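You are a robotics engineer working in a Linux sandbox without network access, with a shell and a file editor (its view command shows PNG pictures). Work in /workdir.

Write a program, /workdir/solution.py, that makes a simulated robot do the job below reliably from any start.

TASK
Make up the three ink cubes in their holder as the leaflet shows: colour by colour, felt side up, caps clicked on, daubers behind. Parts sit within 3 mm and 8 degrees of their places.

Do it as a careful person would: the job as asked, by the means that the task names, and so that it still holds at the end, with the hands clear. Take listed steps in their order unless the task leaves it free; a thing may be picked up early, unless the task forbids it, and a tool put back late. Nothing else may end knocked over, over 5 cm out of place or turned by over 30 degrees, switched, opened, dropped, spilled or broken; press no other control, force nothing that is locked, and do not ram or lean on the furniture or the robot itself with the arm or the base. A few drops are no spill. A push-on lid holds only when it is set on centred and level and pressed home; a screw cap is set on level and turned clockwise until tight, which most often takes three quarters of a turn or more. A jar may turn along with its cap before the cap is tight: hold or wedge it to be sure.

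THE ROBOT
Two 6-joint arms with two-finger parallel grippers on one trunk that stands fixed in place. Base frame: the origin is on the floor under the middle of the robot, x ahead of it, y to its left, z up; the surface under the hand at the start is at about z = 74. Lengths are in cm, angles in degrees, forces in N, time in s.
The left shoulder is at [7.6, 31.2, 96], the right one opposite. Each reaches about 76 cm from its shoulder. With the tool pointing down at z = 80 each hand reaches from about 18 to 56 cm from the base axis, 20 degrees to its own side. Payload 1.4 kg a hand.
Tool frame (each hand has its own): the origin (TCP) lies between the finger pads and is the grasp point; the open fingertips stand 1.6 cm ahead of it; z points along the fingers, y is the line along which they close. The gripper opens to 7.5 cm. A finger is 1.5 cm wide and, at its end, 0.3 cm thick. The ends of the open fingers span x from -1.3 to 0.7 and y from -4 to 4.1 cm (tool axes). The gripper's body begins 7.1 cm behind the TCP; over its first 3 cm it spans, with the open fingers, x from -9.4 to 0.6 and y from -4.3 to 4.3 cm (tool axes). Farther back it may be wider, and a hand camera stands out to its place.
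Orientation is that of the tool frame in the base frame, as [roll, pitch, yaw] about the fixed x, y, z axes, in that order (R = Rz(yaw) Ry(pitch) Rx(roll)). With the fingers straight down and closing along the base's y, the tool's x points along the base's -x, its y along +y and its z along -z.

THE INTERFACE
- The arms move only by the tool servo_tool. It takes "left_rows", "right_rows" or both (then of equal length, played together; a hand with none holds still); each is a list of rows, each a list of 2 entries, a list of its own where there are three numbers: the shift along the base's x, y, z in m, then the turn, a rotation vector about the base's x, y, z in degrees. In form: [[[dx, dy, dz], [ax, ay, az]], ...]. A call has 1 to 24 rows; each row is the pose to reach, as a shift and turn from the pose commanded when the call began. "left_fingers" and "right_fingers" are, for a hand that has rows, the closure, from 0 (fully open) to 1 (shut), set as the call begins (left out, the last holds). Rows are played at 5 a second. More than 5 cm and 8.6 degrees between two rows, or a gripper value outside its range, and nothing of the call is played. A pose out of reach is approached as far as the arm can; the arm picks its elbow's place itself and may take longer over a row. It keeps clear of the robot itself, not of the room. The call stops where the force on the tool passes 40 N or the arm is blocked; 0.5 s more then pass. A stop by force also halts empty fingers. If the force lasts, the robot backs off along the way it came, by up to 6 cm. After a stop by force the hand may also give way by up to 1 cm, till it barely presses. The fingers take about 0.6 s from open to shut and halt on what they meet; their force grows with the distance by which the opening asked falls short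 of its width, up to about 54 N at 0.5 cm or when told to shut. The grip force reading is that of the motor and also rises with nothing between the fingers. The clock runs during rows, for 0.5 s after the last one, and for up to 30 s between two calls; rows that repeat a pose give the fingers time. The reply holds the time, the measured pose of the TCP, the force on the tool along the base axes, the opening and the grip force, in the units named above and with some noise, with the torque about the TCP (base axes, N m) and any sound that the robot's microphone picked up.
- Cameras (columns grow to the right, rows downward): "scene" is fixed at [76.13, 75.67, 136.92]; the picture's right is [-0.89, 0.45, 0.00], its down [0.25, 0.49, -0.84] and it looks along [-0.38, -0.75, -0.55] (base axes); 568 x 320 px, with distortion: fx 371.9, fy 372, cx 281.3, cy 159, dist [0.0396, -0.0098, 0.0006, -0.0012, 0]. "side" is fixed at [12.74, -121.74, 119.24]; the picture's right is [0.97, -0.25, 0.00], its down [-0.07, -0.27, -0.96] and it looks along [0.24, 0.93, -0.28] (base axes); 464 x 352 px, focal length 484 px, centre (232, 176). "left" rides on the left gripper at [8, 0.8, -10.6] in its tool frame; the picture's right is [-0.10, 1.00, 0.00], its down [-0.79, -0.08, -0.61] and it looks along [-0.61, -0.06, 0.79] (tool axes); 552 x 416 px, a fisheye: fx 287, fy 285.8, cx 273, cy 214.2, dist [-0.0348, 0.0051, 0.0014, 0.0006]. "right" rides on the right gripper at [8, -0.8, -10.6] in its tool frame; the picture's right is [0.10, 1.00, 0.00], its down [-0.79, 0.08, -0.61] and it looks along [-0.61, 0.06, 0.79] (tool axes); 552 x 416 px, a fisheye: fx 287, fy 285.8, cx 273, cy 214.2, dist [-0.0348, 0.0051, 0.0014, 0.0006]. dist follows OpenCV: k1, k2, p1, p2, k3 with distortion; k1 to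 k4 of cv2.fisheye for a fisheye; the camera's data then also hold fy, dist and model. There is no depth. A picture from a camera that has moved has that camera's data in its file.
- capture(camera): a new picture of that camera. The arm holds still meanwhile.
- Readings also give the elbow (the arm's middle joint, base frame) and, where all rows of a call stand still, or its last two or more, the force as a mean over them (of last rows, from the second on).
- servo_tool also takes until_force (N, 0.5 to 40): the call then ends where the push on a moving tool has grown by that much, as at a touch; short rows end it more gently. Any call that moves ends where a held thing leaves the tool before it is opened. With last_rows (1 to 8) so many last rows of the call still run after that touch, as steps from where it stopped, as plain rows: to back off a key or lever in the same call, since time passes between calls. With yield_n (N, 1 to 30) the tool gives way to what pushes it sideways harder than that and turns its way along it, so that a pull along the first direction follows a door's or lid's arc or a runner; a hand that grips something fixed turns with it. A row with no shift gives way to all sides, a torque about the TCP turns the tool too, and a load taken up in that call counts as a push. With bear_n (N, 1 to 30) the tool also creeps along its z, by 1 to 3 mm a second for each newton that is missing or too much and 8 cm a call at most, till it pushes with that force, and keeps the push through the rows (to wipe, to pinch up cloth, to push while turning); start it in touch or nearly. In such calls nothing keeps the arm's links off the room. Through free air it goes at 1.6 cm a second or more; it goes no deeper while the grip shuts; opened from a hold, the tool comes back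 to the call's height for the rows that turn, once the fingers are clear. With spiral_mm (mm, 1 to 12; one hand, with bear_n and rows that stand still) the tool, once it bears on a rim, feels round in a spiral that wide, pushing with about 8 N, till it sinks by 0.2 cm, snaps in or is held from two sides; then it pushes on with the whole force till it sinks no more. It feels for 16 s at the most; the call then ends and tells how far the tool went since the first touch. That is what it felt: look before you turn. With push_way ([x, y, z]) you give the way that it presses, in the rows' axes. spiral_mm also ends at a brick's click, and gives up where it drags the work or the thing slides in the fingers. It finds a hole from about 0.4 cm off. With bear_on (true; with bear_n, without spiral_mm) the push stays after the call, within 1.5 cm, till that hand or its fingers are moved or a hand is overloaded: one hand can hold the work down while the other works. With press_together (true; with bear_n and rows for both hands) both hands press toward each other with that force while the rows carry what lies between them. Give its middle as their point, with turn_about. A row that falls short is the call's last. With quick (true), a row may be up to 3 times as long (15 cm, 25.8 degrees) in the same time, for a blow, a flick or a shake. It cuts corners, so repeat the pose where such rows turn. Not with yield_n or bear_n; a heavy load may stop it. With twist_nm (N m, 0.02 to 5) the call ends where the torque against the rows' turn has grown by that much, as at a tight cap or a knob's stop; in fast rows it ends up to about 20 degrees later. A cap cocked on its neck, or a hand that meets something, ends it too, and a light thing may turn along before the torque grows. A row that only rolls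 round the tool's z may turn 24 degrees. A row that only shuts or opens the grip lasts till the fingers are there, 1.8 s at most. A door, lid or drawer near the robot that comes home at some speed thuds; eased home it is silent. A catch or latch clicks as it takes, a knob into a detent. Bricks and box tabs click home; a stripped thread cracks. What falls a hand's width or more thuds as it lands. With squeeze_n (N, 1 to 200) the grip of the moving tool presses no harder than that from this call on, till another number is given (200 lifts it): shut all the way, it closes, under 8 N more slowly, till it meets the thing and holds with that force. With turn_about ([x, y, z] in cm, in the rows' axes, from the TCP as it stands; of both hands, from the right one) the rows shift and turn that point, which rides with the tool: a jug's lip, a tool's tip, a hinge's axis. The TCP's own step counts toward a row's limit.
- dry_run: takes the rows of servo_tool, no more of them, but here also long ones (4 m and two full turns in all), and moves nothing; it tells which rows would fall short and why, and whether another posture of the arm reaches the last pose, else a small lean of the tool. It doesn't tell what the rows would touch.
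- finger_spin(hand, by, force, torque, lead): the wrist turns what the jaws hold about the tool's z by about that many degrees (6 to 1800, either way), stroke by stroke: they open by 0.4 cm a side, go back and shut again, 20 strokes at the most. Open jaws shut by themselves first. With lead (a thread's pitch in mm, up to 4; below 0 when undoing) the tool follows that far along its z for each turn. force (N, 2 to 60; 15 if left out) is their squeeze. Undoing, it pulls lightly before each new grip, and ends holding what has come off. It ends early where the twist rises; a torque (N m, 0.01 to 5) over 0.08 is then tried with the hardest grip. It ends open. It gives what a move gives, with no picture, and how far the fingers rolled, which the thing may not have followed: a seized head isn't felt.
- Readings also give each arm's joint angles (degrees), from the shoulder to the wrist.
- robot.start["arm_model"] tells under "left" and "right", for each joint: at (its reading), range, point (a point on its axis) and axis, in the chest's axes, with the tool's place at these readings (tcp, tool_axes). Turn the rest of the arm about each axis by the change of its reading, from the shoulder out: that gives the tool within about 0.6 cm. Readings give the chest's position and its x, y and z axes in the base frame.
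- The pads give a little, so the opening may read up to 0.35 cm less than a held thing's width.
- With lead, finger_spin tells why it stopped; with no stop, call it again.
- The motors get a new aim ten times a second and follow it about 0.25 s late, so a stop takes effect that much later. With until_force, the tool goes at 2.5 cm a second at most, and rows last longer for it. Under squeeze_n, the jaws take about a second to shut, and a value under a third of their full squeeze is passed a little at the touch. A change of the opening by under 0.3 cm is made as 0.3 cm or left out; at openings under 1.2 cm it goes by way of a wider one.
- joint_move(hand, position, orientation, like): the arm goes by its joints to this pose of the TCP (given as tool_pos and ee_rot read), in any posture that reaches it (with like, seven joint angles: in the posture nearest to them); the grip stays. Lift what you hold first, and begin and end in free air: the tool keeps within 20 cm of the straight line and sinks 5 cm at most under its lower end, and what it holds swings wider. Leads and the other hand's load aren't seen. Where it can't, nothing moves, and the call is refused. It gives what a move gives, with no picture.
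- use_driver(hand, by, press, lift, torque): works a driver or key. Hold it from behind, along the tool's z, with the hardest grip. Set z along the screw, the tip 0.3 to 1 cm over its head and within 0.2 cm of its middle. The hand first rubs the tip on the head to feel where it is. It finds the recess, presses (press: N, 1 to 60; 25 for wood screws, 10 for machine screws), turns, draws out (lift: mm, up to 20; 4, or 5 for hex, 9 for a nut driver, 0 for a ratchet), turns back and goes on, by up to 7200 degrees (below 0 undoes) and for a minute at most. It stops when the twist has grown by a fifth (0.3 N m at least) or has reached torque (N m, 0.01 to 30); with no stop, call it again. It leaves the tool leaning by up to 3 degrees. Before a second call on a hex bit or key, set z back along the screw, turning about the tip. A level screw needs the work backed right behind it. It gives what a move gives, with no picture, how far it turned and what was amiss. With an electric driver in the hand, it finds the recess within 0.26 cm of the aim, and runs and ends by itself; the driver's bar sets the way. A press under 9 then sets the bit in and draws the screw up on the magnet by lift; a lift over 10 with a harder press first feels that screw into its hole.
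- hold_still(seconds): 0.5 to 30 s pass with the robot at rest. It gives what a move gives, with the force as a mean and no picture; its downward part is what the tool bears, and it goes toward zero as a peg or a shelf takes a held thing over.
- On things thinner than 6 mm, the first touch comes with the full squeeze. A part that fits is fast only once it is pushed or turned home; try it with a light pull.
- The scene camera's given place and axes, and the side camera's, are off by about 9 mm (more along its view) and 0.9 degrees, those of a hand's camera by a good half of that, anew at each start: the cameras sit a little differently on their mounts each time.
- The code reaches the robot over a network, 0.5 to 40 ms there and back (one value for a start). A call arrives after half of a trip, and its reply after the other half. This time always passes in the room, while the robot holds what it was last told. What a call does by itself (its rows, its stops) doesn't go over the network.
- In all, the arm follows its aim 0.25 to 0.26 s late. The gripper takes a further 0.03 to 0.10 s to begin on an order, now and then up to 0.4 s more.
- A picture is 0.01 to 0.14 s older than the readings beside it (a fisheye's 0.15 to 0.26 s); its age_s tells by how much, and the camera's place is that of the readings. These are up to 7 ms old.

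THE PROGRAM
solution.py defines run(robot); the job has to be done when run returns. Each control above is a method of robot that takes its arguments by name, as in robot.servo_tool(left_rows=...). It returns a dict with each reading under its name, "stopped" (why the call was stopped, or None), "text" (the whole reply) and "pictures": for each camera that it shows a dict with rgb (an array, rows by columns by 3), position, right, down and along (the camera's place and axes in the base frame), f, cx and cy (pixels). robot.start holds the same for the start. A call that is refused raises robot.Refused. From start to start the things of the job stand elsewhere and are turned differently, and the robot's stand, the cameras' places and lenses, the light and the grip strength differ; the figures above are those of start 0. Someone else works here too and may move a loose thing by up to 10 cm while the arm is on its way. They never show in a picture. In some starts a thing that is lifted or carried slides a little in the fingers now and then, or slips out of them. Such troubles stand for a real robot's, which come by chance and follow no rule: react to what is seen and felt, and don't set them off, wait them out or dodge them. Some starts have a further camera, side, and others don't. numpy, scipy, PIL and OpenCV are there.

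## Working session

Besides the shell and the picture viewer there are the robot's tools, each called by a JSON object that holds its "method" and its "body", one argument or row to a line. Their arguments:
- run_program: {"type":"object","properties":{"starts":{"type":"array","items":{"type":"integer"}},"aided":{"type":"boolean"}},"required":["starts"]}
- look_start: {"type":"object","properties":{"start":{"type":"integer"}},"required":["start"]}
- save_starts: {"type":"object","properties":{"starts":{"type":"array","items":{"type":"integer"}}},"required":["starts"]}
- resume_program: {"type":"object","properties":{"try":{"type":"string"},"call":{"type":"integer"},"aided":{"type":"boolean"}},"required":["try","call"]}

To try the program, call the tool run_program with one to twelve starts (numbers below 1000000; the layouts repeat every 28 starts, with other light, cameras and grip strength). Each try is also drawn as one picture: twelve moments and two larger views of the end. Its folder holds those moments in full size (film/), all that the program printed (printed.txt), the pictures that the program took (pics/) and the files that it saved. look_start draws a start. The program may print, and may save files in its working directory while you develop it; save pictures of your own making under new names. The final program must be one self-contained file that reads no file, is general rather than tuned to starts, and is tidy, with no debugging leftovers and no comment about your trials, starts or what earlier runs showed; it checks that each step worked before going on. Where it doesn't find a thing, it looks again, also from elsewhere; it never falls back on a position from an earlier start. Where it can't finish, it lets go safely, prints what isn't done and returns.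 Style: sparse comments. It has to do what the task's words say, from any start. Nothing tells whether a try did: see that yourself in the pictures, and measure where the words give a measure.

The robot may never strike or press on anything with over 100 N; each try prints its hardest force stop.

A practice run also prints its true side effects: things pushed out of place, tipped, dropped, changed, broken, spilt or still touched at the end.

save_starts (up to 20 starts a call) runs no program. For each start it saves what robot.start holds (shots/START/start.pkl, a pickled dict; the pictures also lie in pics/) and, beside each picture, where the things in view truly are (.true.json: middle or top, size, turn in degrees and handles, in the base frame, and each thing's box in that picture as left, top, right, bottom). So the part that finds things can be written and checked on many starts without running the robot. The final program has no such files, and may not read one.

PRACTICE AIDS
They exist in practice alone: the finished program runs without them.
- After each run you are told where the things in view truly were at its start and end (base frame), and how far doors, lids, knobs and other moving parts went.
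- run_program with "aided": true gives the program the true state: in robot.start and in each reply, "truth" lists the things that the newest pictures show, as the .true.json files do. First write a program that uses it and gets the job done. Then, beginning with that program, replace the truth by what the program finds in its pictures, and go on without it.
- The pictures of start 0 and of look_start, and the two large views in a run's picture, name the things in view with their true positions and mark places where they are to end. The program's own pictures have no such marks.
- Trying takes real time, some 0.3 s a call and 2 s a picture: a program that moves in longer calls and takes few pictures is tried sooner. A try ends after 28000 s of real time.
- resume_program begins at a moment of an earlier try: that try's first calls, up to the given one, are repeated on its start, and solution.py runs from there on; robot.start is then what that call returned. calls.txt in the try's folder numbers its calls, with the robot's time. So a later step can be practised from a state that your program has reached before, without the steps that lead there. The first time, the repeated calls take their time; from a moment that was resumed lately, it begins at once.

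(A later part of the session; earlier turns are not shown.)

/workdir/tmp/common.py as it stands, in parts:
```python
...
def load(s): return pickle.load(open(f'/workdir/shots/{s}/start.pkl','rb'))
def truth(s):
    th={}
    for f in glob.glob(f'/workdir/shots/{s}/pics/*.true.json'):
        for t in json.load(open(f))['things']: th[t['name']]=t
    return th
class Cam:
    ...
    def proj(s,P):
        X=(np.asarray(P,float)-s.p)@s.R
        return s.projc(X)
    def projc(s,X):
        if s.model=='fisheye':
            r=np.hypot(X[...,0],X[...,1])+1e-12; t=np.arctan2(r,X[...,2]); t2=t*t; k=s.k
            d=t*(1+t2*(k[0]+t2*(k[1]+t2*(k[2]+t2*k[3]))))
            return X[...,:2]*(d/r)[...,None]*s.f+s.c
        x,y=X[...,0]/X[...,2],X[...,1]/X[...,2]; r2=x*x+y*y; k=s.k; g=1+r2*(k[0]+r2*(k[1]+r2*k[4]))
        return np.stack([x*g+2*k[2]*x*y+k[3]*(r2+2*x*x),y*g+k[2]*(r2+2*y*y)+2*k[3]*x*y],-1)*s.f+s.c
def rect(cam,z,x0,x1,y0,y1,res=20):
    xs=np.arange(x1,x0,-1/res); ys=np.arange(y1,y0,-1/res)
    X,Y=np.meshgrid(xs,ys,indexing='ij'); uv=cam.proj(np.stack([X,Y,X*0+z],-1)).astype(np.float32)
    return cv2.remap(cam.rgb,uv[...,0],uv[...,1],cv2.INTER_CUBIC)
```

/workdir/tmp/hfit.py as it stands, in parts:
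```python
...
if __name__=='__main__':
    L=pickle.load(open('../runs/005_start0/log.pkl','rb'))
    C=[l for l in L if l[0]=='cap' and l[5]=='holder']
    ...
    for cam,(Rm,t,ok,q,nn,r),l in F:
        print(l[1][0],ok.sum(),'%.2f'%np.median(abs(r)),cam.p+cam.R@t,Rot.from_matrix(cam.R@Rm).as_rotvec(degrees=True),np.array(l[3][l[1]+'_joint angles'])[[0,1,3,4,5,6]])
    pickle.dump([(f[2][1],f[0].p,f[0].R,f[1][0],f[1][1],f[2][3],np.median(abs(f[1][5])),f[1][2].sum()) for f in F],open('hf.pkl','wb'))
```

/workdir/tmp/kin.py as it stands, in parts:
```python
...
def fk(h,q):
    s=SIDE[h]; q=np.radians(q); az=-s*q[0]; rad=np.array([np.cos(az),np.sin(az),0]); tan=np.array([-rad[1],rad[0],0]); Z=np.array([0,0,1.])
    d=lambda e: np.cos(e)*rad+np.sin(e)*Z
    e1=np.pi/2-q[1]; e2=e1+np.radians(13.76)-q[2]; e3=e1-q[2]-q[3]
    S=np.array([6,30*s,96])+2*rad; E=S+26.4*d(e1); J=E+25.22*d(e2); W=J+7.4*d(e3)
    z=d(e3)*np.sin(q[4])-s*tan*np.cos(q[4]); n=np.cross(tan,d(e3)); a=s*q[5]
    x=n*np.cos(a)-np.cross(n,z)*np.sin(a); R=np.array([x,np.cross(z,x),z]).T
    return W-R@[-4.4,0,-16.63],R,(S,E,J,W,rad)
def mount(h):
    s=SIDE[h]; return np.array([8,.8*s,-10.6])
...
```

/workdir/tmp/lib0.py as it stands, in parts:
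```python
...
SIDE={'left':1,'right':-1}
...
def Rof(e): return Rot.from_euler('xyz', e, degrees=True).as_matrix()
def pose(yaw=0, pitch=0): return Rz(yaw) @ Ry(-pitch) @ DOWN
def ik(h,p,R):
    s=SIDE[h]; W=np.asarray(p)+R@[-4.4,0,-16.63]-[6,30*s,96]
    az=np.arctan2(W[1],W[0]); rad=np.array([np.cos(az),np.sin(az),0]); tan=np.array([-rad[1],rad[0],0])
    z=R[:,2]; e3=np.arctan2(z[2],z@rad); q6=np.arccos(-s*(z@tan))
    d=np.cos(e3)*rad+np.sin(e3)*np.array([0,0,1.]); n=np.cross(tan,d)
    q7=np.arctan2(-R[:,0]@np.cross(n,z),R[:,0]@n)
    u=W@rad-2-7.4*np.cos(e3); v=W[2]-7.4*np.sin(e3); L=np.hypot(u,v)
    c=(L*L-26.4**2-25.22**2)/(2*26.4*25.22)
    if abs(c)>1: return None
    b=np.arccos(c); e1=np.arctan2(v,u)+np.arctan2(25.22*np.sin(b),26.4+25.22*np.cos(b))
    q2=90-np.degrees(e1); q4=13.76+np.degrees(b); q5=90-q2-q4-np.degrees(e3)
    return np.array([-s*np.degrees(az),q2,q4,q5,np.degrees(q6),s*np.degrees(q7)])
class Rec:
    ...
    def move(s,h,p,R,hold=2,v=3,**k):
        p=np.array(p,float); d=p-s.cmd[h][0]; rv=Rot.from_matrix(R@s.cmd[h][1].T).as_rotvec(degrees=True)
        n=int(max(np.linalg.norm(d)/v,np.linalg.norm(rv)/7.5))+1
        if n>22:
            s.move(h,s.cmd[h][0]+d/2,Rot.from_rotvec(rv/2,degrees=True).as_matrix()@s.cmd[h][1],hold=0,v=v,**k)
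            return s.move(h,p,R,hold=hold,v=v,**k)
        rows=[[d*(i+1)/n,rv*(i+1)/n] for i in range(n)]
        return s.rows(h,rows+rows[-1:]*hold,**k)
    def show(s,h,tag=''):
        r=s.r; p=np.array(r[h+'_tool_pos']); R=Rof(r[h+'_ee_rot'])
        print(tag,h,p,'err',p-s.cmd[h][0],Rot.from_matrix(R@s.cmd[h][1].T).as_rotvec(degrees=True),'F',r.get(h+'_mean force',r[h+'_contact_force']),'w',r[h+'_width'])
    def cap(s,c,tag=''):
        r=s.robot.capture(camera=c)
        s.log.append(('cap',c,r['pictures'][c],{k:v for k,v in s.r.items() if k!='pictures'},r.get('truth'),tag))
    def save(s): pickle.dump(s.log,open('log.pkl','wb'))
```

```bash
cd /workdir/tmp; sed -i 's/    if abs(c)>1: return None/    if abs(c)>1.02: return None\n    c=min(c,1)/; s/s\*np.degrees(q7)\])/-s*np.degrees(q7)])/' lib0.py; sed -i 's/a=s\*q\[5\]/a=-s*q[5]/' kin.py; python3 kin.py | tail -42; python3 - <<'E'
from kin import *
for s in range(6):
  d=load(s)
  for h in SIDE:
    c=Cam(d['pictures'][h]); R=Rof(d[h+'_ee_rot']); p=np.array(d[h+'_tool_pos']); q=np.array(d['arm_model'][h]['at'])[[0,1,3,4,5,6]]
    print(s,h,(c.p-p)@R,(R.T@c.R)[:,2].round(3),fk(h,q)[0]-p,c.f,c.c,c.k*100)
H=pickle.load(open('hf.pkl','rb'))
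print(np.array([(l[1]-l[5][l[0]+'_tool_pos'])@Rof(l[5][l[0]+'_ee_rot']) for l in H]).T)
E
```

```text
right [  7.97  -0.82 -10.6 ] [[0.0984, 0.9951, 0.0003], [-0.7866, 0.0779, -0.6125], [-0.6095, 0.06, 0.7905]] [-0. -0.  0.] 2.498001805406602e-16
right [  7.96  -0.79 -10.62] [[0.0975, 0.9952, 0.0014], [-0.7874, 0.078, -0.6114], [-0.6086, 0.0585, 0.7913]] [-0. -0. -0.] 3.3306690738754696e-16
{'left': ([[-0.0973, 0.9953, -0.0008], [-0.7869, -0.0774, -0.6122], [-0.6093, -0.059, 0.7907]], [7.983, 0.771, -10.753]), 'right': ([[0.0975, 0.9952, 0.0005], [-0.7868, 0.0774, -0.6123], [-0.6094, 0.0593, 0.7906]], [7.946, -0.794, -10.61])}
mount [46.58 -5.13 76.84 -0.15] -0.0795 
 [-0.    0.    0.   -0.   -0.   -0.   -0.71  0.47  0.54  0.64 -1.45  0.79  0.   -0.    0.  ] 
 [-0.    0.    0.   -0.    0.   -0.   -0.77 -0.12 -0.82  0.78 -1.2  -0.17  0.    0.    0.  ] 
 rms [0.17 0.23 0.17 0.97 1.03 0.38]
off [46.83 -4.72 76.1   0.5 ] -0.0558 
 [-0.72  1.23 -0.82  1.03  0.37 -1.43 -0.49  0.12  0.18 -0.17 -0.23 -0.18  0.   -0.    0.  ] 
 [ 1.06  0.12  0.1  -0.73  2.17  0.71 -0.6  -0.51 -0.53  0.1  -0.11  0.22  0.    0.    0.  ] 
 rms [0.07 0.08 0.1  0.15 0.14 0.1 ]
off+sag [46.82 -4.81 76.32  0.45] -0.0577 
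 [-0.58  1.34 -0.8   1.54  0.41 -1.36 -0.5   0.13  0.29 -0.17 -0.24 -0.2  -0.14 -0.83  1.49] 
 [ 1.01 -0.83  0.17 -0.41  2.22  0.7  -0.62 -0.53 -0.4   0.04 -0.07  0.25  0.55 -0.09  0.97] 
 rms [0.07 0.08 0.09 0.11 0.11 0.1 ]
[[ 0.08 -0.01 -0.19  0.12  0.09 -0.13]
 [ 0.02 -0.06 -0.01 -0.06 -0.02 -0.06]
 [-0.04  0.03  0.05  0.06  0.04  0.06]
 [ 0.02  0.06  0.    0.03  0.08  0.14]
 [-0.1   0.02  0.05 -0.02  0.2   0.08]
 [ 0.15 -0.    0.06 -0.22 -0.21 -0.04]
 [-0.11 -0.    0.02 -0.17 -0.01 -0.19]
 [-0.15 -0.03 -0.06  0.02 -0.   -0.23]
 [ 0.09  0.06  0.09  0.03  0.07  0.01]
 [-0.03  0.04  0.04  0.15  0.13 -0.06]
 [ 0.01 -0.11  0.07 -0.29 -0.1  -0.09]
 [-0.05 -0.05  0.04 -0.06  0.09  0.02]
 [ 0.11  0.21 -0.13 -0.07  0.1   0.02]
 [ 0.08 -0.01 -0.09 -0.    0.12  0.16]
 [ 0.04  0.03  0.07  0.1  -0.02  0.06]
 [-0.05  0.04  0.09  0.04 -0.06 -0.04]
 [ 0.01 -0.04  0.05 -0.05  0.04 -0.15]
 [-0.07 -0.02  0.04  0.16  0.14 -0.03]
 [ 0.02 -0.06 -0.02 -0.05  0.03  0.  ]
 [-0.07  0.09  0.02  0.11 -0.03  0.16]
 [-0.01  0.07  0.02 -0.   -0.07  0.11]
 [ 0.09 -0.09  0.04  0.02 -0.16 -0.08]
 [-0.1  -0.1  -0.19 -0.11  0.11  0.01]
 [-0.    0.12  0.04  0.08 -0.15  0.04]
 [ 0.06  0.01  0.06  0.22  0.18  0.04]
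 [ 0.01 -0.05  0.07  0.05  0.25  0.16]
 [-0.01 -0.16 -0.23  0.04 -0.03  0.01]]
0 left [  8.     0.81 -10.71] [-0.61 -0.06  0.79] [-0.03  0.   -0.01] [287.  285.8] [273.  214.2] [-3.48  0.51  0.14  0.06]
0 right [  7.93  -0.78 -10.64] [-0.61  0.06  0.79] [ 0.02  0.01 -0.01] [287.  285.8] [273.  214.2] [-3.48  0.51  0.14  0.06]
1 left [  7.83   0.77 -10.78] [-0.61 -0.06  0.79] [0.01 0.01 0.01] [287.  285.8] [273.  214.2] [-3.48  0.51  0.14  0.06]
1 right [  7.97  -0.8  -10.62] [-0.61  0.06  0.79] [0.03 0.01 0.01] [287.  285.8] [273.  214.2] [-3.48  0.51  0.14  0.06]
2 left [  7.93   0.88 -10.75] [-0.61 -0.06  0.79] [-0.01  0.02 -0.02] [287.  285.8] [273.  214.2] [-3.48  0.51  0.14  0.06]
2 right [  7.92  -0.77 -10.63] [-0.61  0.06  0.79] [ 0.01  0.01 -0.02] [287.  285.8] [273.  214.2] [-3.48  0.51  0.14  0.06]
3 left [  7.98   0.71 -10.75] [-0.61 -0.06  0.79] [-0.    0.    0.01] [287.  285.8] [273.  214.2] [-3.48  0.51  0.14  0.06]
3 right [  7.96  -0.79 -10.63] [-0.61  0.06  0.79] [0.   0.01 0.01] [287.  285.8] [273.  214.2] [-3.48  0.51  0.14  0.06]
4 left [  8.05   0.67 -10.8 ] [-0.61 -0.06  0.79] [-0.01 -0.02  0.  ] [287.  285.8] [273.  214.2] [-3.48  0.51  0.14  0.06]
4 right [  7.96  -0.76 -10.65] [-0.61  0.06  0.79] [0.01 0.01 0.  ] [287.  285.8] [273.  214.2] [-3.48  0.51  0.14  0.06]
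5 left [  8.07   0.79 -10.79] [-0.61 -0.06  0.79] [-0.    0.02  0.01] [287.  285.8] [273.  214.2] [-3.48  0.51  0.14  0.06]
5 right [  7.94  -0.75 -10.64] [-0.61  0.06  0.79] [0.   0.02 0.  ] [287.  285.8] [273.  214.2] [-3.48  0.51  0.14  0.06]
[[  7.99   7.99   7.94   7.96   7.97   8.     8.01   8.01   8.02   8.01   7.98   7.95   7.96   7.94   7.95   7.95   7.93   7.92   7.96   7.93   7.93   7.93   7.95
    7.96   7.97   7.97   7.96]
 [  0.82   0.84   0.86   0.84   0.83   0.78   0.72   0.74   0.72   0.73   0.7    0.73   0.71  -0.77  -0.76  -0.76  -0.8   -0.78  -0.77  -0.81  -0.79  -0.81  -0.82
   -0.83  -0.81  -0.82  -0.79]
 [-10.72 -10.76 -10.74 -10.79 -10.79 -10.75 -10.76 -10.74 -10.74 -10.75 -10.76 -10.77 -10.72 -10.62 -10.63 -10.64 -10.62 -10.59 -10.61 -10.62 -10.59 -10.6  -10.56
  -10.62 -10.62 -10.6  -10.62]]
```

```bash
cd /workdir/tmp; cat > scale.py <<'E'
from hfit import *
L=pickle.load(open('../runs/005_start0/log.pkl','rb')); C=[l for l in L if l[0]=='cap' and l[5]=='holder']
H=pickle.load(open('hf.pkl','rb')); th=truth(0)
obs={}
for l in C:
    cam=Cam(l[2]); m=[h for h in H if np.allclose(h[1],cam.p)]
    if not m: continue
    Rm,t=m[0][3],m[0][4]
    rgb=cam.rgb.astype(int); sat=(rgb.max(2)-rgb.min(2))/(rgb.max(2)+1.)
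    col=sat>.25; fill=ni.binary_fill_holes(col); lab,n=ni.label(fill&~col&(rgb.max(2)>140))
    for c in ('orange','purple','teal'):
        uv=cam.proj(np.array(th[c+' cube cap']['centre'])+[0,0,.8])
        for k in range(1,n+1):
            v,u=np.nonzero(lab==k)
            if len(u)>40 and np.hypot(u.mean()-uv[0],v.mean()-uv[1])<22: obs.setdefault(c,[]).append((cam,Rm,t,np.array([u.mean(),v.mean()])))
X={}
for c,o in obs.items():
    s=least_squares(lambda x: np.concatenate([cam.projc(Rm@x+t)-q for cam,Rm,t,q in o]),np.array(th[c+' cube cap']['centre'])-[46.8,-5,75]); X[c]=s.x; print(c,len(o),s.x,s.fun.std())
for a,b in (('orange','purple'),('orange','teal'),('teal','purple')):
    print(np.linalg.norm(np.subtract(th[a+' cube cap']['centre'],th[b+' cube cap']['centre']))/np.linalg.norm(X[a]-X[b]))
E
python3 scale.py
cat > exp2.py <<'E'
def run(robot):
    a=Rec(robot); h='left'
    def go(x,y,z,yaw,pit,tag='part',**k):
        q=ik(h,[x,y,z],pose(yaw,pit)); print(q)
        a.move(h,[x,y,z],pose(yaw,pit),**k); a.show(h)
        if tag: a.cap(h,tag)
    go(32,38,92,0,0,None)
    for c in (0,.25,.5,.75,1): go(32,38,92,0,0,'fingers',left_fingers=c,hold=4)
    go(38,22,86,0,0,left_fingers=0)
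    go(41,20,79,-6,0); go(38,20,79.5,-6,20); go(39.5,20,80,-6,40);  go(39.5,20,78.5,-6,40)
    go(39,20,84,-6,30,None);go(37,17,84,-50,30,None); go(38,17,80,-60,35); go(36,16,84,-90,25,None); go(35.5,16,81,-96,35)
    go(38,22,86,-30,30,None); go(49,28,84,20,30,None)
    go(49,28.3,79.5,26,35); go(49,28.3,78.5,26,42); go(49,28.3,79.5,26,10); go(49,28,86,20,30,None)
    go(53,19,86,0,35,None); go(53,17,82,0,38);go(48,14,84,0,30,None); go(45,15,83,0,20); go(44,8,86,-30,30,None); go(42.5,5,79,-32,38)
    go(44,8,86,-30,30,None); go(58,12,88,-10,55,None); go(62,9,90,0,70,'leaf'); go(62,9,96,0,70,'leaf'); go(62,2,96,-10,70,'leaf');  go(50,10,92,0,40,None)
    a.save()
E
cat lib0.py exp2.py > ../solution.py
```

```text
orange 16 [-5.07 20.94 -0.41] 0.15871027492940273
purple 6 [-14.18 -14.44  -0.43] 0.26636811557816586
teal 13 [11.23 23.6  -0.43] 0.17088700360925846
0.936221970962428
0.932921891134832
0.9361866671577751
```

{"method": "run_program", "body": {
  "starts": [28],
  "aided": true
}}

```text
start 28: the program ran to its end; ended at 58 s after 55 calls; force stops 0; side effects: none; picture: runs/006_start28/film.png
truly, at the start (base frame, cm): orange cube base middle [42.3, -41.4, 75.0], turned 44.0 degrees; orange felt insert middle [57.5, -22.2, 74.7], turned 8.0 degrees; orange ink dauber middle [49.3, 17.0, 76.4], turned -2.0 degrees; purple cube base middle [35.8, 19.8, 75.0], turned -6.0 degrees; purple felt insert middle [45.5, 26.5, 74.7], turned 116.0 degrees; purple ink dauber middle [54.3, -27.3, 76.4], turned -81.0 degrees; teal cube base middle [53.1, 30.2, 75.0], turned 111.0 degrees; teal felt insert middle [39.7, 6.7, 74.7], turned -32.0 degrees; teal ink dauber middle [58.4, -9.1, 76.4], turned 4.0 degrees; orange cube cap middle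 [42.0, 14.6, 74.8], turned -79.0 degrees; purple cube cap middle [33.5, -18.5, 74.8], turned -119.0 degrees; teal cube cap middle [57.3, 17.1, 74.8], turned -111.0 degrees
truly, at the end (base frame, cm): orange cube base middle [42.3, -41.4, 75.0], turned 44.0 degrees; orange felt insert middle [57.5, -22.2, 74.7], turned 8.0 degrees; orange ink dauber middle [49.3, 17.0, 76.4], turned -2.0 degrees; purple cube base middle [35.8, 19.8, 75.0], turned -6.0 degrees; purple felt insert middle [45.5, 26.5, 74.7], turned 116.0 degrees; purple ink dauber middle [54.3, -27.3, 76.4], turned -81.0 degrees; teal cube base middle [53.1, 30.2, 75.0], turned 111.0 degrees; teal felt insert middle [39.7, 6.7, 74.7], turned -32.0 degrees; teal ink dauber middle [58.4, -9.1, 76.4], turned 4.0 degrees; orange cube cap middle [42.0, 14.6, 74.8], turned -79.0 degrees; purple cube cap middle [33.5, -18.5, 74.8], turned -119.0 degrees; teal cube cap middle [57.3, 17.1, 74.8], turned -111.0 degrees; ink cube leaflet middle [78.3, 0.5, 87.3], turned -87.0 degrees
 left [37.88 21.99 85.84] err [-0.12 -0.01 -0.16] [ 0.05  0.43 -0.4 ] F [-0.37, -0.09, -0.58] w 7.47
[  5.22  26.12 107.46  18.84 102.3   22.19]
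 left [48.9  27.88 84.14] err [-0.1  -0.12  0.14] [ 0.   0.  -0.2] F [-1.25, 0.37, 0.26] w 7.47
[  6.51  30.3  115.16   3.98 107.96  27.57]
 left [48.99 28.31 79.62] err [-0.01  0.01  0.12] [ 0.01 -0.22  0.04] F [-0.06, 0.08, 0.43] w 7.47
[  8.15  30.37 122.42  -9.48 112.06  26.75]
 left [49.02 28.24 78.55] err [ 0.02 -0.06  0.05] [-0.36  0.05  0.23] F [0.09, -0.02, 0.09] w 7.47
[ 1.38 44.31 85.15 41.64 94.58 27.02]
 left [49.01 28.19 79.66] err [ 0.01 -0.11  0.16] [ 0.09 -0.4   0.08] F [-0.73, -0.04, 0.23] w 7.47
[  5.22  24.1  105.37  22.96 102.3   22.19]
 left [48.96 28.   85.86] err [-0.04  0.   -0.14] [-0.17  0.47  0.3 ] F [1.16, 0.12, 0.47] w 7.47
[15.   30.55 97.71 17.66 98.53 12.38]
 left [52.83 19.13 86.14] err [-0.17  0.13  0.14] [-0.08  0.2   0.24] F [-1.27, 0.17, 0.28] w 7.47
[ 17.91  34.38 103.19   5.8  100.91  14.29]
 left [53.02 17.09 82.22] err [0.02 0.09 0.22] [-0.24 -0.3   0.11] F [0.32, 0.06, 0.5] w 7.47
[ 23.11  29.55 102.17  20.3  101.32  20.28]
 left [47.83 14.1  83.65] err [-0.17  0.1  -0.35] [ 0.18  0.5  -0.3 ] F [0.37, 0.0, -0.58] w 7.47
[ 21.83  30.85 100.1   30.39  97.31  20.63]
 left [44.97 14.96 83.19] err [-0.03 -0.04  0.19] [-0.09 -0.2  -0.13] F [-1.72, 0.75, -0.2] w 7.47
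[ 30.08  24.63 104.95  20.41  90.04   0.07]
 left [43.98  8.09 85.79] err [-0.02  0.09 -0.21] [0.22 0.22 0.25] F [1.12, -0.65, -0.03] w 7.47
[ 34.84  30.44 119.23  -7.63  91.75   2.24]
 left [42.65  5.03 79.33] err [0.15 0.03 0.33] [-0.24 -0.09  0.08] F [0.25, -0.3, 0.46] w 7.47
[ 30.08  24.63 104.95  20.41  90.04   0.07]
 left [43.74  8.13 85.7 ] err [-0.26  0.13 -0.3 ] [0.3  0.52 0.2 ] F [0.14, 0.49, -0.8] w 7.47
[ 21.37  32.83 101.26  -8.56  99.3    6.58]
 left [57.79 11.97 88.04] err [-0.21 -0.03  0.04] [ 0.04  0.2  -0.4 ] F [-1.49, 0.89, 0.23] w 7.47
[ 26.63  39.62  97.11 -24.57 114.91   9.73]
 left [61.79  9.12 90.07] err [-0.21  0.12  0.07] [-0.17  0.3   0.03] F [-1.28, 0.78, 0.34] w 7.47
[ 26.63  33.54  92.08 -13.47 114.91   9.73]
 left [62.02  9.06 95.58] err [ 0.02  0.06 -0.42] [-0.07  0.3  -0.09] F [-0.11, -0.24, -0.46] w 7.47
[ 31.26  38.59  83.95 -11.21 109.92   7.58]
 left [62.    2.17 96.17] err [0.   0.17 0.17] [-0.1   0.02  0.42] F [-1.73, 1.52, 0.04] w 7.47
[ 28.6   24.66  93.96  25.   107.92  22.67]
 left [50.03 10.07 91.73] err [ 0.03  0.07 -0.27] [ 0.23 -0.   -0.01] F [0.42, -0.43, 0.13] w 7.47
```

```bash
cd /workdir/tmp; cat > crops.py <<'E'
from common import *
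def virt(cam,P,half,n=330):
    # upright pinhole crop looking at P
    d=np.array(P)-cam.p; D=np.linalg.norm(d); d/=D; r=np.cross(d,[0,0,1]); r/=np.linalg.norm(r); dn=np.cross(d,r)
    g=np.linspace(-half,half,n); U,V=np.meshgrid(g,g); uv=cam.proj(np.array(P)+U[...,None]*r+V[...,None]*dn).astype(np.float32)
    return cv2.remap(cam.rgb,uv[...,0],uv[...,1],cv2.INTER_CUBIC)
if __name__=='__main__':
    L=pickle.load(open('../runs/006_start28/log.pkl','rb')); C=[l for l in L if l[0]=='cap' and l[5]=='part']; th=truth(28)
    S=[(1,'purple cube base'),(2,'purple cube base'),(3,'purple cube base'),(4,'purple cube base'),(5,'purple cube base'),(6,'purple cube base'),(7,'purple felt insert'),(8,'purple felt insert'),(9,'purple felt insert'),(12,'teal felt insert'),(8,'teal cube base'),(10,'orange ink dauber'),(11,'orange ink dauber'),(11,'orange cube cap'),(5,'orange cube cap'),(10,'teal cube cap')]
    ims=[virt(Cam(C[i][2]),th[n]['centre'],3.4,400) for i,n in S]
    cv2.imwrite('a.png',np.vstack([np.hstack(ims[i:i+4]) for i in range(0,16,4)])[:,:,::-1])
    C=[l for l in L if l[0]=='cap' and l[5]=='leaf']
    cv2.imwrite('b.png',cv2.resize(C[1][2]['rgb'][::-1,::-1,::-1][150:],None,fx=2.6,fy=2.6,interpolation=cv2.INTER_CUBIC))
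E
python3 crops.py
```

```text
(no output)
```

View /workdir/tmp/a.png

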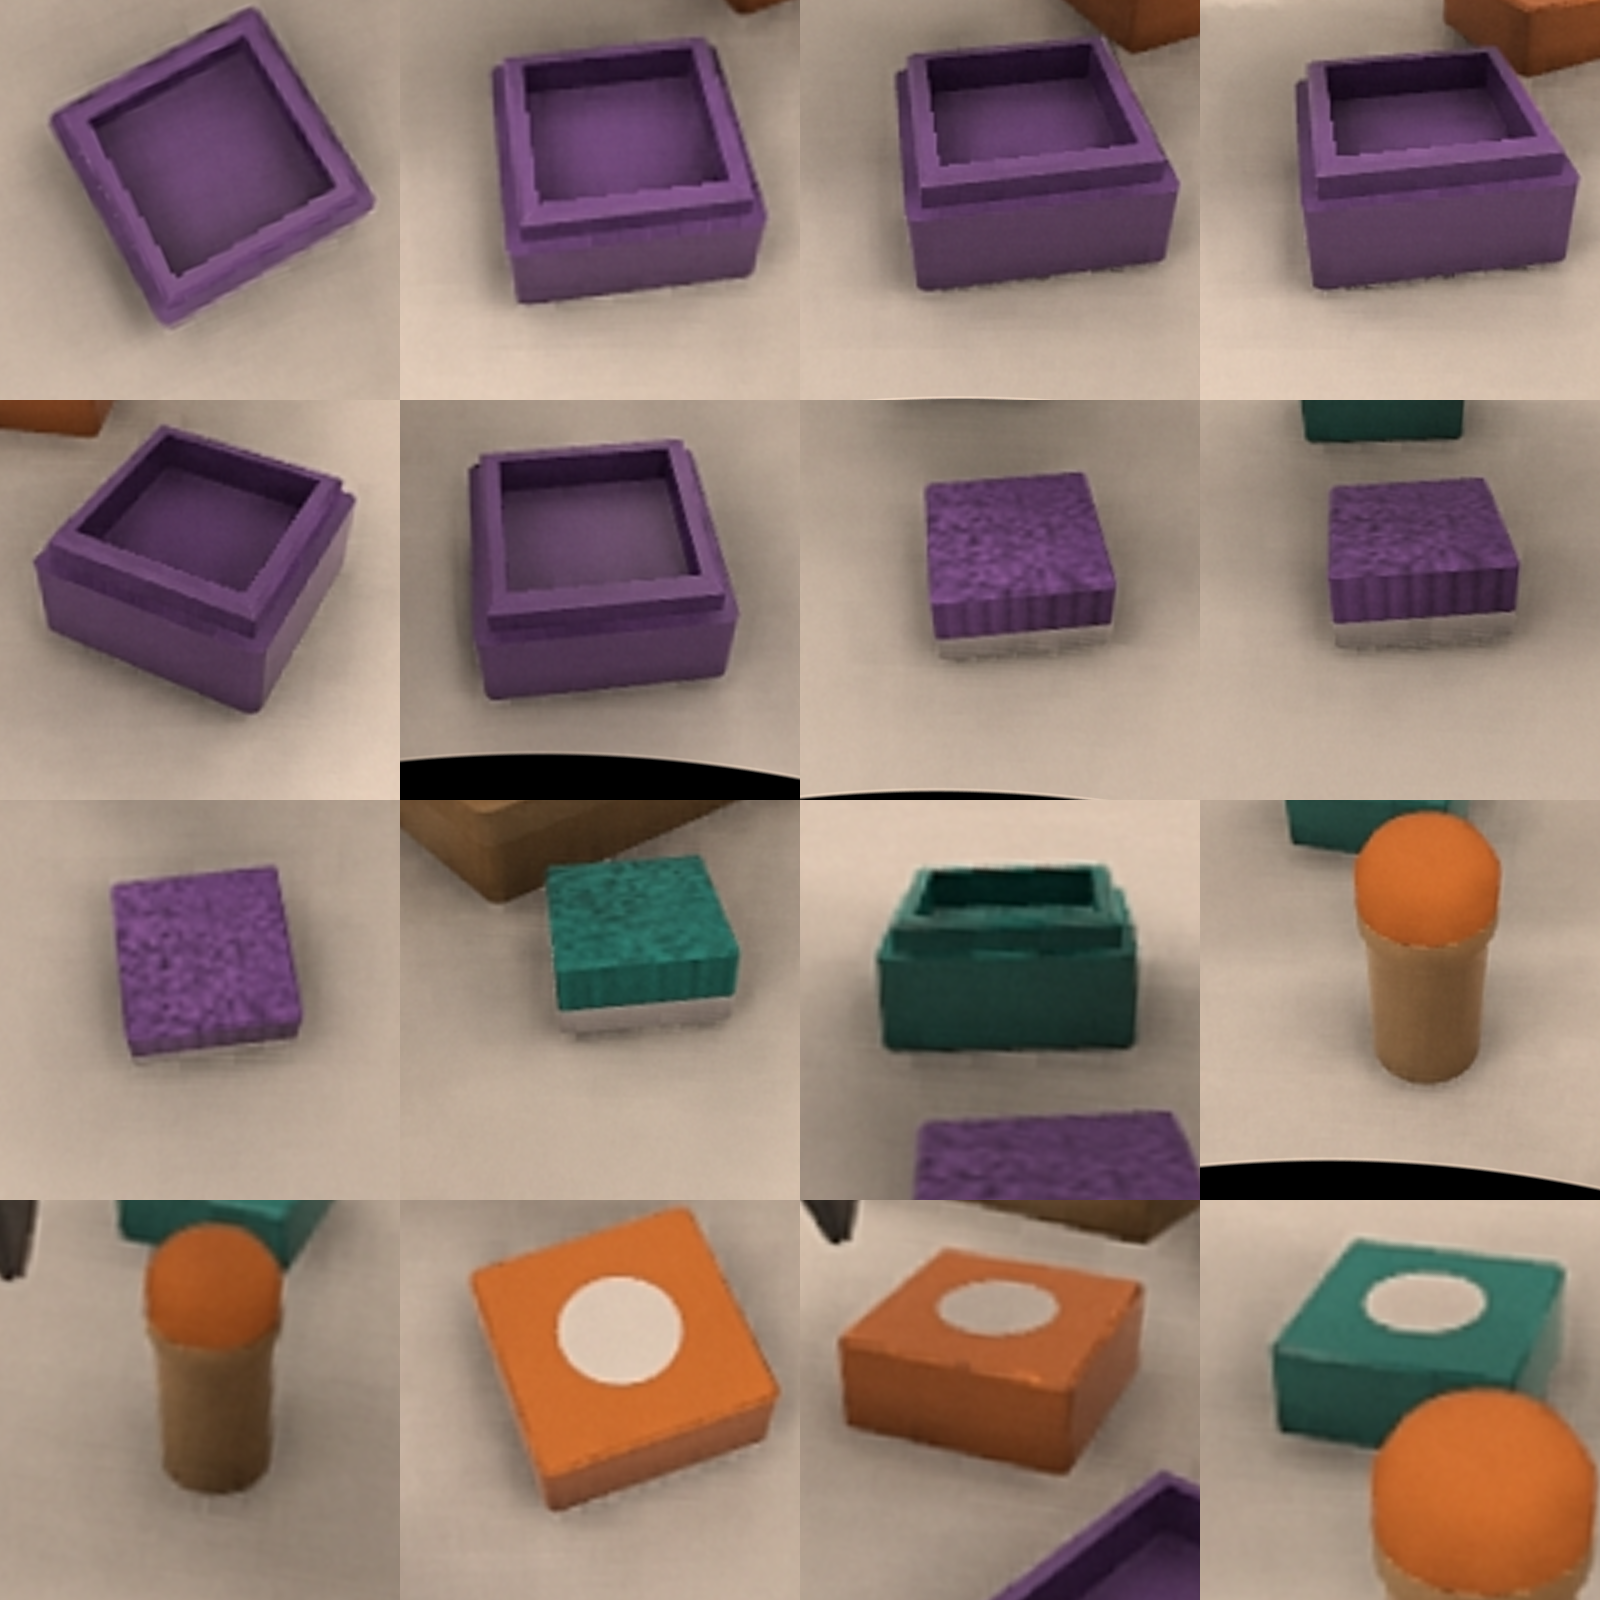

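View /workdir/tmp/b.png

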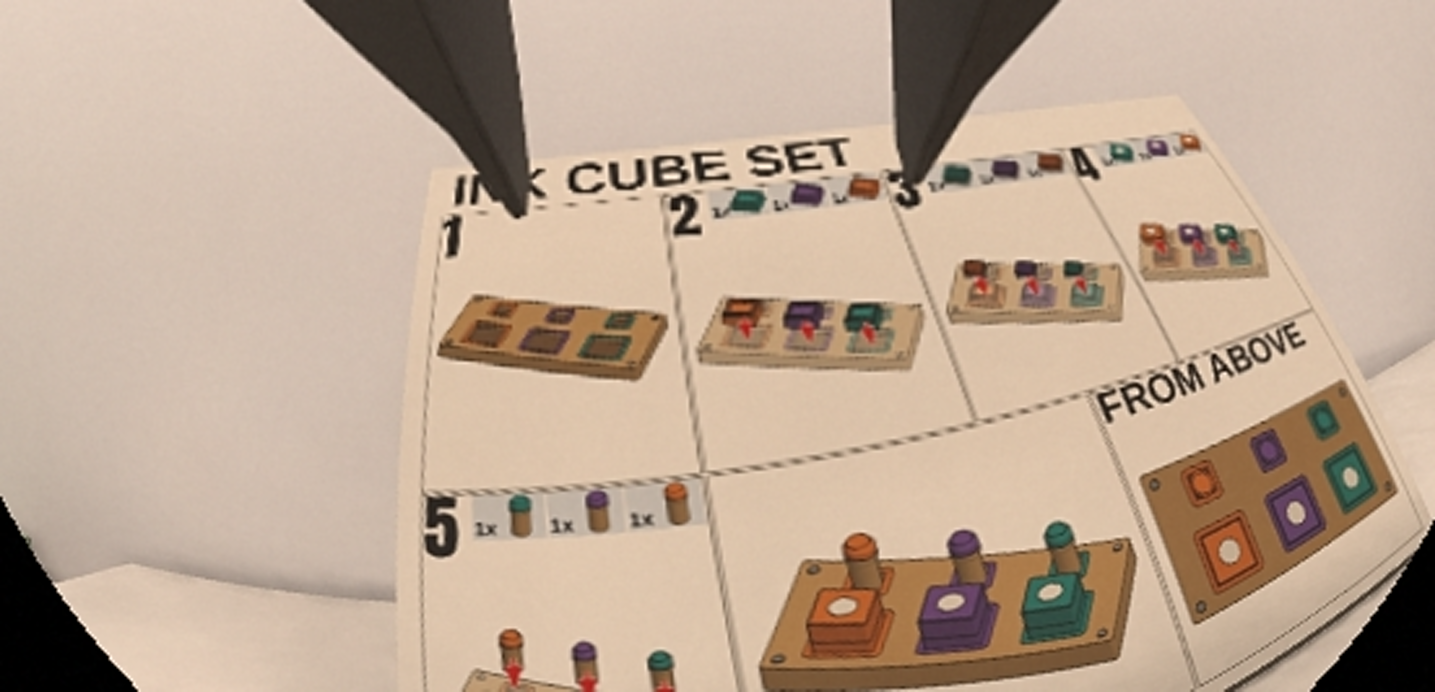

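```bash
cd /workdir/tmp; cat > col.py <<'E'
from common import *
import matplotlib
E
python3 -c "import matplotlib" ; cat > col.py <<'E'
from common import *
H=np.zeros((200,360))
ws=[]
for s in range(40):
  d=load(s)
  for h in ('left','right'):
    cam=Cam(d['pictures'][h]); X,Y=np.meshgrid(np.arange(28,66,.12),np.arange(-45,45,.12)); uv=cam.proj(np.stack([X,Y,X*0+74],-1)).reshape(-1,2)
    ok=(uv>0).all(1)&(uv<[551,415]).all(1); px=cam.rgb[uv[ok,1].astype(int),uv[ok,0].astype(int)].astype(np.float32)
    mx=px.max(1); w=np.median(px[(mx>np.percentile(mx,60))&(px.min(1)>.65*mx)],0); ws.append(w)
    hsv=cv2.cvtColor((px/w)[None].astype(np.float32),cv2.COLOR_RGB2HSV)[0]; k=(hsv[:,2]>.15)&(hsv[:,1]>.15)
    np.add.at(H,(np.clip(hsv[k,1]*200,0,199).astype(int),((hsv[k,0]+40)%360).astype(int)),1)
ws=np.array(ws); print(ws.min(0),ws.max(0),(ws/ws[:,1:2]).min(0),(ws/ws[:,1:2]).max(0))
im=cv2.applyColorMap((np.log1p(H)/np.log1p(H.max())*255).astype(np.uint8),cv2.COLORMAP_JET); im=cv2.resize(im,None,fx=3,fy=2.5,interpolation=0)
for a in range(-30,320,10):
    cv2.line(im,((a+40)*3,0),((a+40)*3,500),(255,255,255) if a%30==0 else (90,90,90),1)
    if a%30==0: cv2.putText(im,str(a),((a+40)*3+2,12),0,.45,(255,255,255))
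for b in range(1,10): cv2.line(im,(0,b*50),(1080,b*50),(90,90,90),1); cv2.putText(im,'.%d'%b,(0,b*50),0,.45,(255,255,255))
cv2.imwrite('a.png',im)
ims=[]
for s in range(28):
    d=load(s); cam=Cam(d['pictures']['scene']); im=rect(cam,74,20,95,-55,55,2.6).copy()
    for x in (50,60,70): cv2.line(im,(0,int((95-x)*2.6)),(286,int((95-x)*2.6)),(255,0,0),1)
    cv2.line(im,(143,0),(143,200),(255,0,0),1); cv2.putText(im,str(s),(3,15),0,.5,(255,0,0),2); ims.append(im)
ims+=[ims[0]*0]*2
cv2.imwrite('b.png',np.vstack([np.hstack(ims[i:i+6]) for i in range(0,30,6)])[:,:,::-1])
E
python3 col.py
```

```text
[155. 146. 133.] [254. 248. 242.] [0.9  1.   0.86] [1.21 1.   1.06]Traceback (most recent call last):
  File "<string>", line 1, in <module>
    import matplotlib
ModuleNotFoundError: No module named 'matplotlib'
```

View /workdir/tmp/a.png

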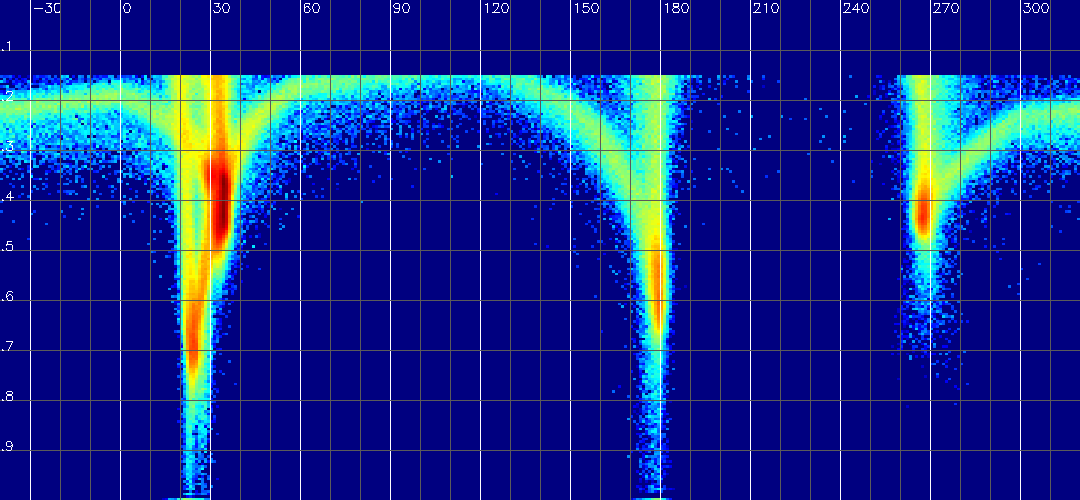

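View /workdir/tmp/b.png

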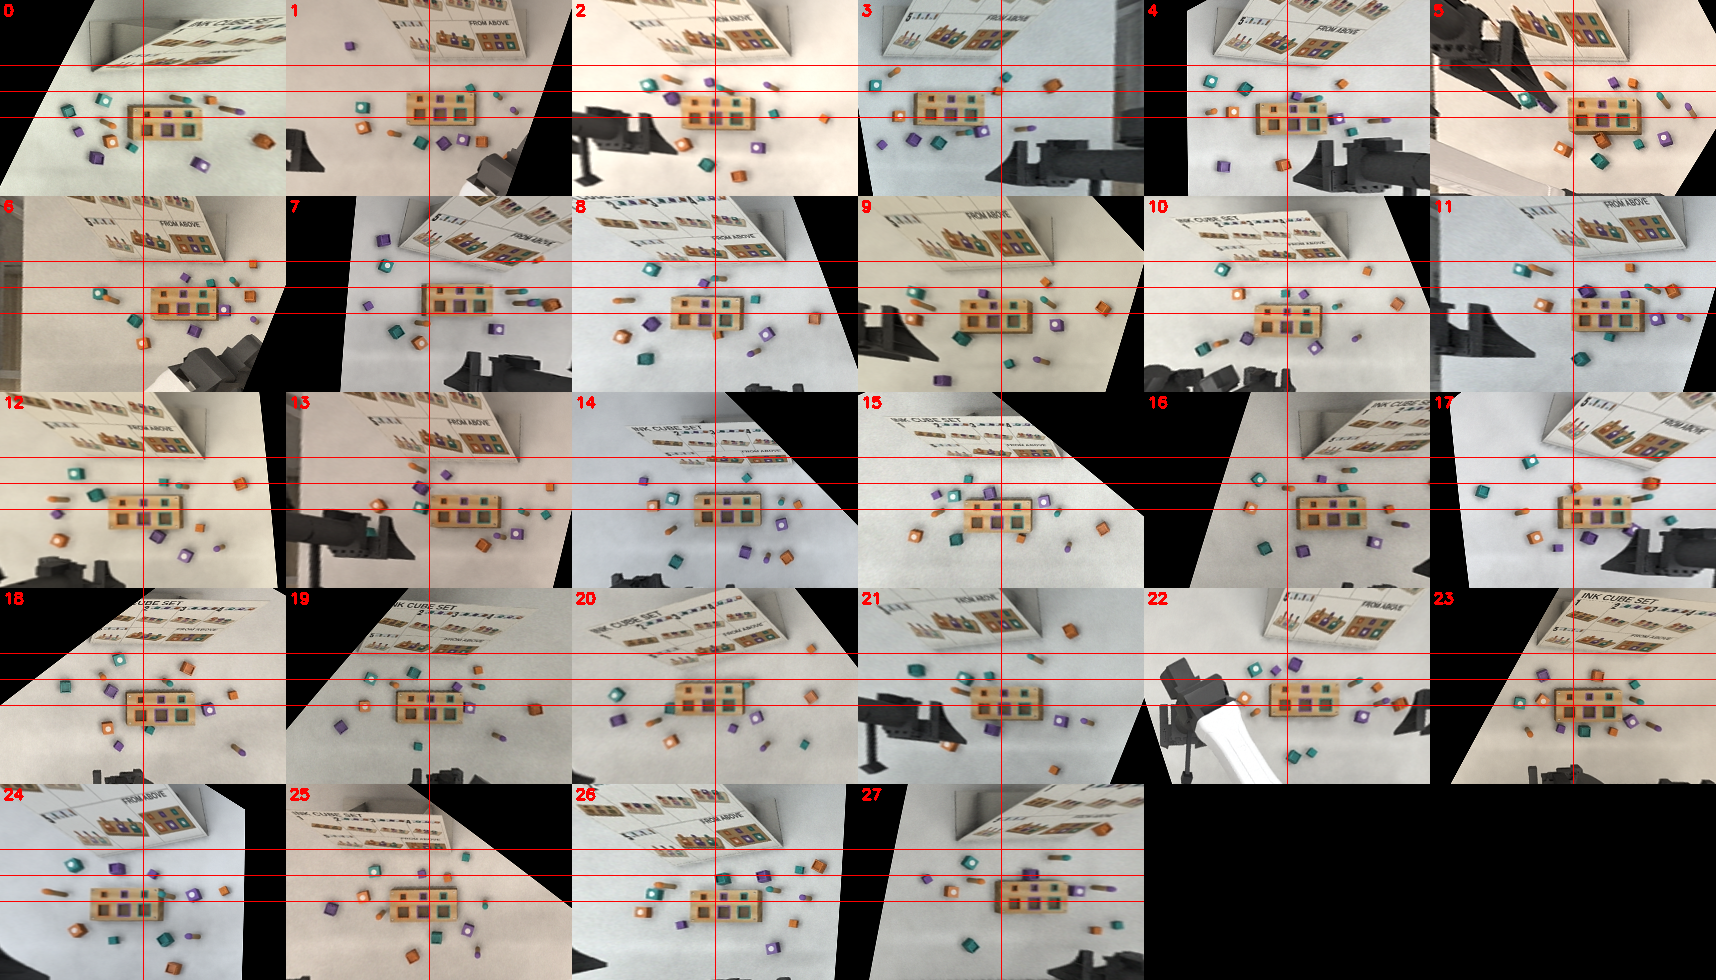

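```bash
cd /workdir/tmp; cat > kin2.py <<'E'
from kin import *
H=pickle.load(open('hf.pkl','rb')); L=pickle.load(open('../runs/005_start0/log.pkl','rb'))
Mn={h:Rot.from_matrix([Rof(l[5][h+'_ee_rot']).T@l[2] for l in H if l[0]==h]).mean().as_matrix() for h in SIDE}
Pn={h:mount(h) for h in SIDE}
J6=[0,1,3,4,5,6]
moves=[l for l in L if l[0]=='move']; ts=[m[3]['t'] for m in moves]
def direction(l):
    i=ts.index(l[5]['t']); h=l[0]; q=np.array(moves[i][3][h+'_joint angles'])[J6]; q0=np.array(moves[i-1][3][h+'_joint angles'])[J6]
    return np.clip((q-q0)/1.,-1,1)
D=[direction(l) for l in H]
for src in ('cam','tool'):
  if src=='cam': Q=[ik(l[0],l[1]-l[2]@Mn[l[0]].T@Pn[l[0]],l[2]@Mn[l[0]].T) for l in H]
  else: Q=[ik(l[0],np.array(l[5][l[0]+'_tool_pos']),l[2]@Mn[l[0]].T) for l in H]
  for name,use in (('off',[1,0,0,0]),('off+sag',[1,1,0,0]),('off+sag+bl',[1,1,1,0]),('off+sag+bl+base',[1,1,1,1])):
    def res(x,pr=True):
        o=[]
        for l,q,dd in zip(H,Q,D):
            h=l[0]; y=x[4:31] if h=='left' else x[31:]
            p,R,(S,E,J,W,rad)=fk(h,q); c=p+R@[-4,0,-12]; tan=np.array([-rad[1],rad[0],0])
            tq=np.array([0,((E-S)*.7+(J-S)*.9+(c-S))@rad/100,((J-E)*.9+(c-E))@rad/60,(c-J)@rad/20,0,0])
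            qq=q+use[0]*y[:6]+use[1]*tq*np.r_[0,y[12:15],0,0]+use[2]*dd*y[15:21]
            p,R,_=fk(h,qq); cp=p+R@(Pn[h]+y[6:9]); cR=R@Mn[h]@Rot.from_rotvec(y[9:12],degrees=True).as_matrix()
            B=Rot.from_rotvec(use[3]*y[21:24],degrees=True).as_matrix(); b=np.array([6,30*SIDE[h],92]); cp=b+B@(cp-b)+use[3]*y[24:27]; cR=B@cR
            o+=list((cp+cR@l[4]*.9365-[x[0],x[1],76+x[2]*.0])/.07)+list(Rot.from_matrix(cR@l[3]@Rot.from_euler('z',-x[3],degrees=True).as_matrix()).as_rotvec(degrees=True)/.1)
        if not pr: return np.array(o).reshape(-1,6)*[.07,.07,.07,.1,.1,.1]
        for y in (x[4:31],x[31:]): o+=list(y[:6]/2)+list(y[6:9]/.3)+list(y[9:12]/.4)+list(y[12:15]/2)+list(y[15:21]/.5)+list(y[21:]/.3)
        return np.array(o+[x[2]])
    s=least_squares(res,np.r_[46.5,-5.5,0,1,np.zeros(54)]); r=res(s.x,False)
    print(src,name,s.x[:4],'rms',r.std(0))
    if src=='cam' and use[1]: print('  ',s.x[4:31],'\n  ',s.x[31:])
E
python3 kin2.py; python3 - <<'E'
# stiffness: torque against joint error
from kin import *
L=pickle.load(open('../runs/006_start28/log.pkl','rb')); h='left'; A=[];B=[]
for l in L:
    if l[0]!='move' or h+'_mean force' not in l[3]: continue
    r=l[3]; q=ik(h,np.array(r[h+'_tool_pos']),Rof(r[h+'_ee_rot'])); qc=ik(h,*l[2]); p,R,_=fk(h,q)
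    J=np.array([np.r_[(fk(h,q+e*.01)[0]-p)/100,Rot.from_matrix(fk(h,q+e*.01)[1]@R.T).as_rotvec()]/np.radians(.01) for e in np.eye(6)])
    A.append(q-qc); B.append(J@np.r_[r[h+'_mean force'],r[h+'_moment']])
A=np.array(A);B=np.array(B)
for j in range(6): k=np.polyfit(np.radians(A[:,j]),B[:,j],1); print(j,k,np.corrcoef(A[:,j],B[:,j])[0,1].round(2),A[:,j].min().round(2),A[:,j].max().round(2),B[:,j].min().round(2),B[:,j].max().round(2))
E
```

```text
cam off [46.87 -4.67 -0.    0.51] rms [0.08 0.1  0.1  0.14 0.14 0.1 ]
cam off+sag [46.94 -4.78 -0.    0.46] rms [0.08 0.09 0.09 0.1  0.12 0.1 ]
   [-0.61  2.09 -1.11  1.14  0.42 -1.36 -0.55  0.14  0.44 -0.13 -0.26 -0.21 -0.5  -0.46  1.55  0.    0.   -0.   -0.    0.    0.    0.    0.   -0.    0.   -0.   -0.  ] 
   [ 0.96 -0.02 -0.33 -0.89  2.22  0.65 -0.68 -0.53 -0.31  0.08 -0.06  0.27  0.18  0.58  0.8   0.    0.    0.    0.    0.    0.    0.    0.    0.    0.    0.    0.  ]
cam off+sag+bl [46.94 -4.78  0.    0.48] rms [0.05 0.06 0.08 0.09 0.1  0.08]
   [-0.56  1.88 -0.53  1.1   0.41 -1.32 -0.54  0.16  0.43 -0.13 -0.24 -0.21 -0.27 -1.2   1.91 -0.11 -0.09 -0.08  0.05 -0.01  0.02  0.    0.    0.   -0.    0.    0.  ] 
   [ 1.   -0.27 -0.14 -0.88  2.22  0.64 -0.68 -0.54 -0.32  0.08 -0.06  0.27  0.45  0.35  0.23 -0.09 -0.11 -0.07 -0.06 -0.02  0.03  0.    0.    0.    0.    0.    0.  ]
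cam off+sag+bl+base [46.88 -4.83 -0.    0.43] rms [0.05 0.05 0.06 0.09 0.09 0.05]
   [-0.64  1.53 -0.8   1.23 -0.1  -1.38 -0.52  0.16  0.43 -0.14 -0.24 -0.21 -0.06 -0.57  1.71 -0.1  -0.04 -0.03  0.08 -0.02 -0.06  0.32 -0.47  0.01  0.03 -0.13 -0.17] 
   [ 0.78 -0.61 -0.07 -0.73  1.82  0.56 -0.65 -0.54 -0.35  0.06 -0.06  0.27  0.67  0.52  0.14 -0.08 -0.07 -0.04 -0.06 -0.03 -0.03 -0.19 -0.42  0.02 -0.03  0.13 -0.22]
tool off [46.89 -4.72 -0.    0.47] rms [0.08 0.1  0.09 0.14 0.14 0.1 ]
tool off+sag [46.94 -4.82  0.    0.43] rms [0.07 0.09 0.08 0.1  0.12 0.1 ]
tool off+sag+bl [46.95 -4.82 -0.    0.45] rms [0.05 0.06 0.07 0.09 0.1  0.08]
tool off+sag+bl+base [46.88 -4.89  0.    0.39] rms [0.05 0.05 0.05 0.09 0.09 0.05]
0 [-7.04 -0.03] -0.14 -0.3 0.18 -0.38 0.15
1 [5.44 0.01] 0.17 -0.56 0.5 -0.35 0.32
2 [37.32  0.  ] 0.47 -0.39 0.52 -0.51 0.69
3 [-1.22  0.06] -0.03 -0.47 0.52 -0.27 0.43
4 [2.68 0.02] 0.16 -0.33 0.28 -0.06 0.19
5 [ 1.21 -0.01] 0.18 -0.38 0.47 -0.07 0.07
```

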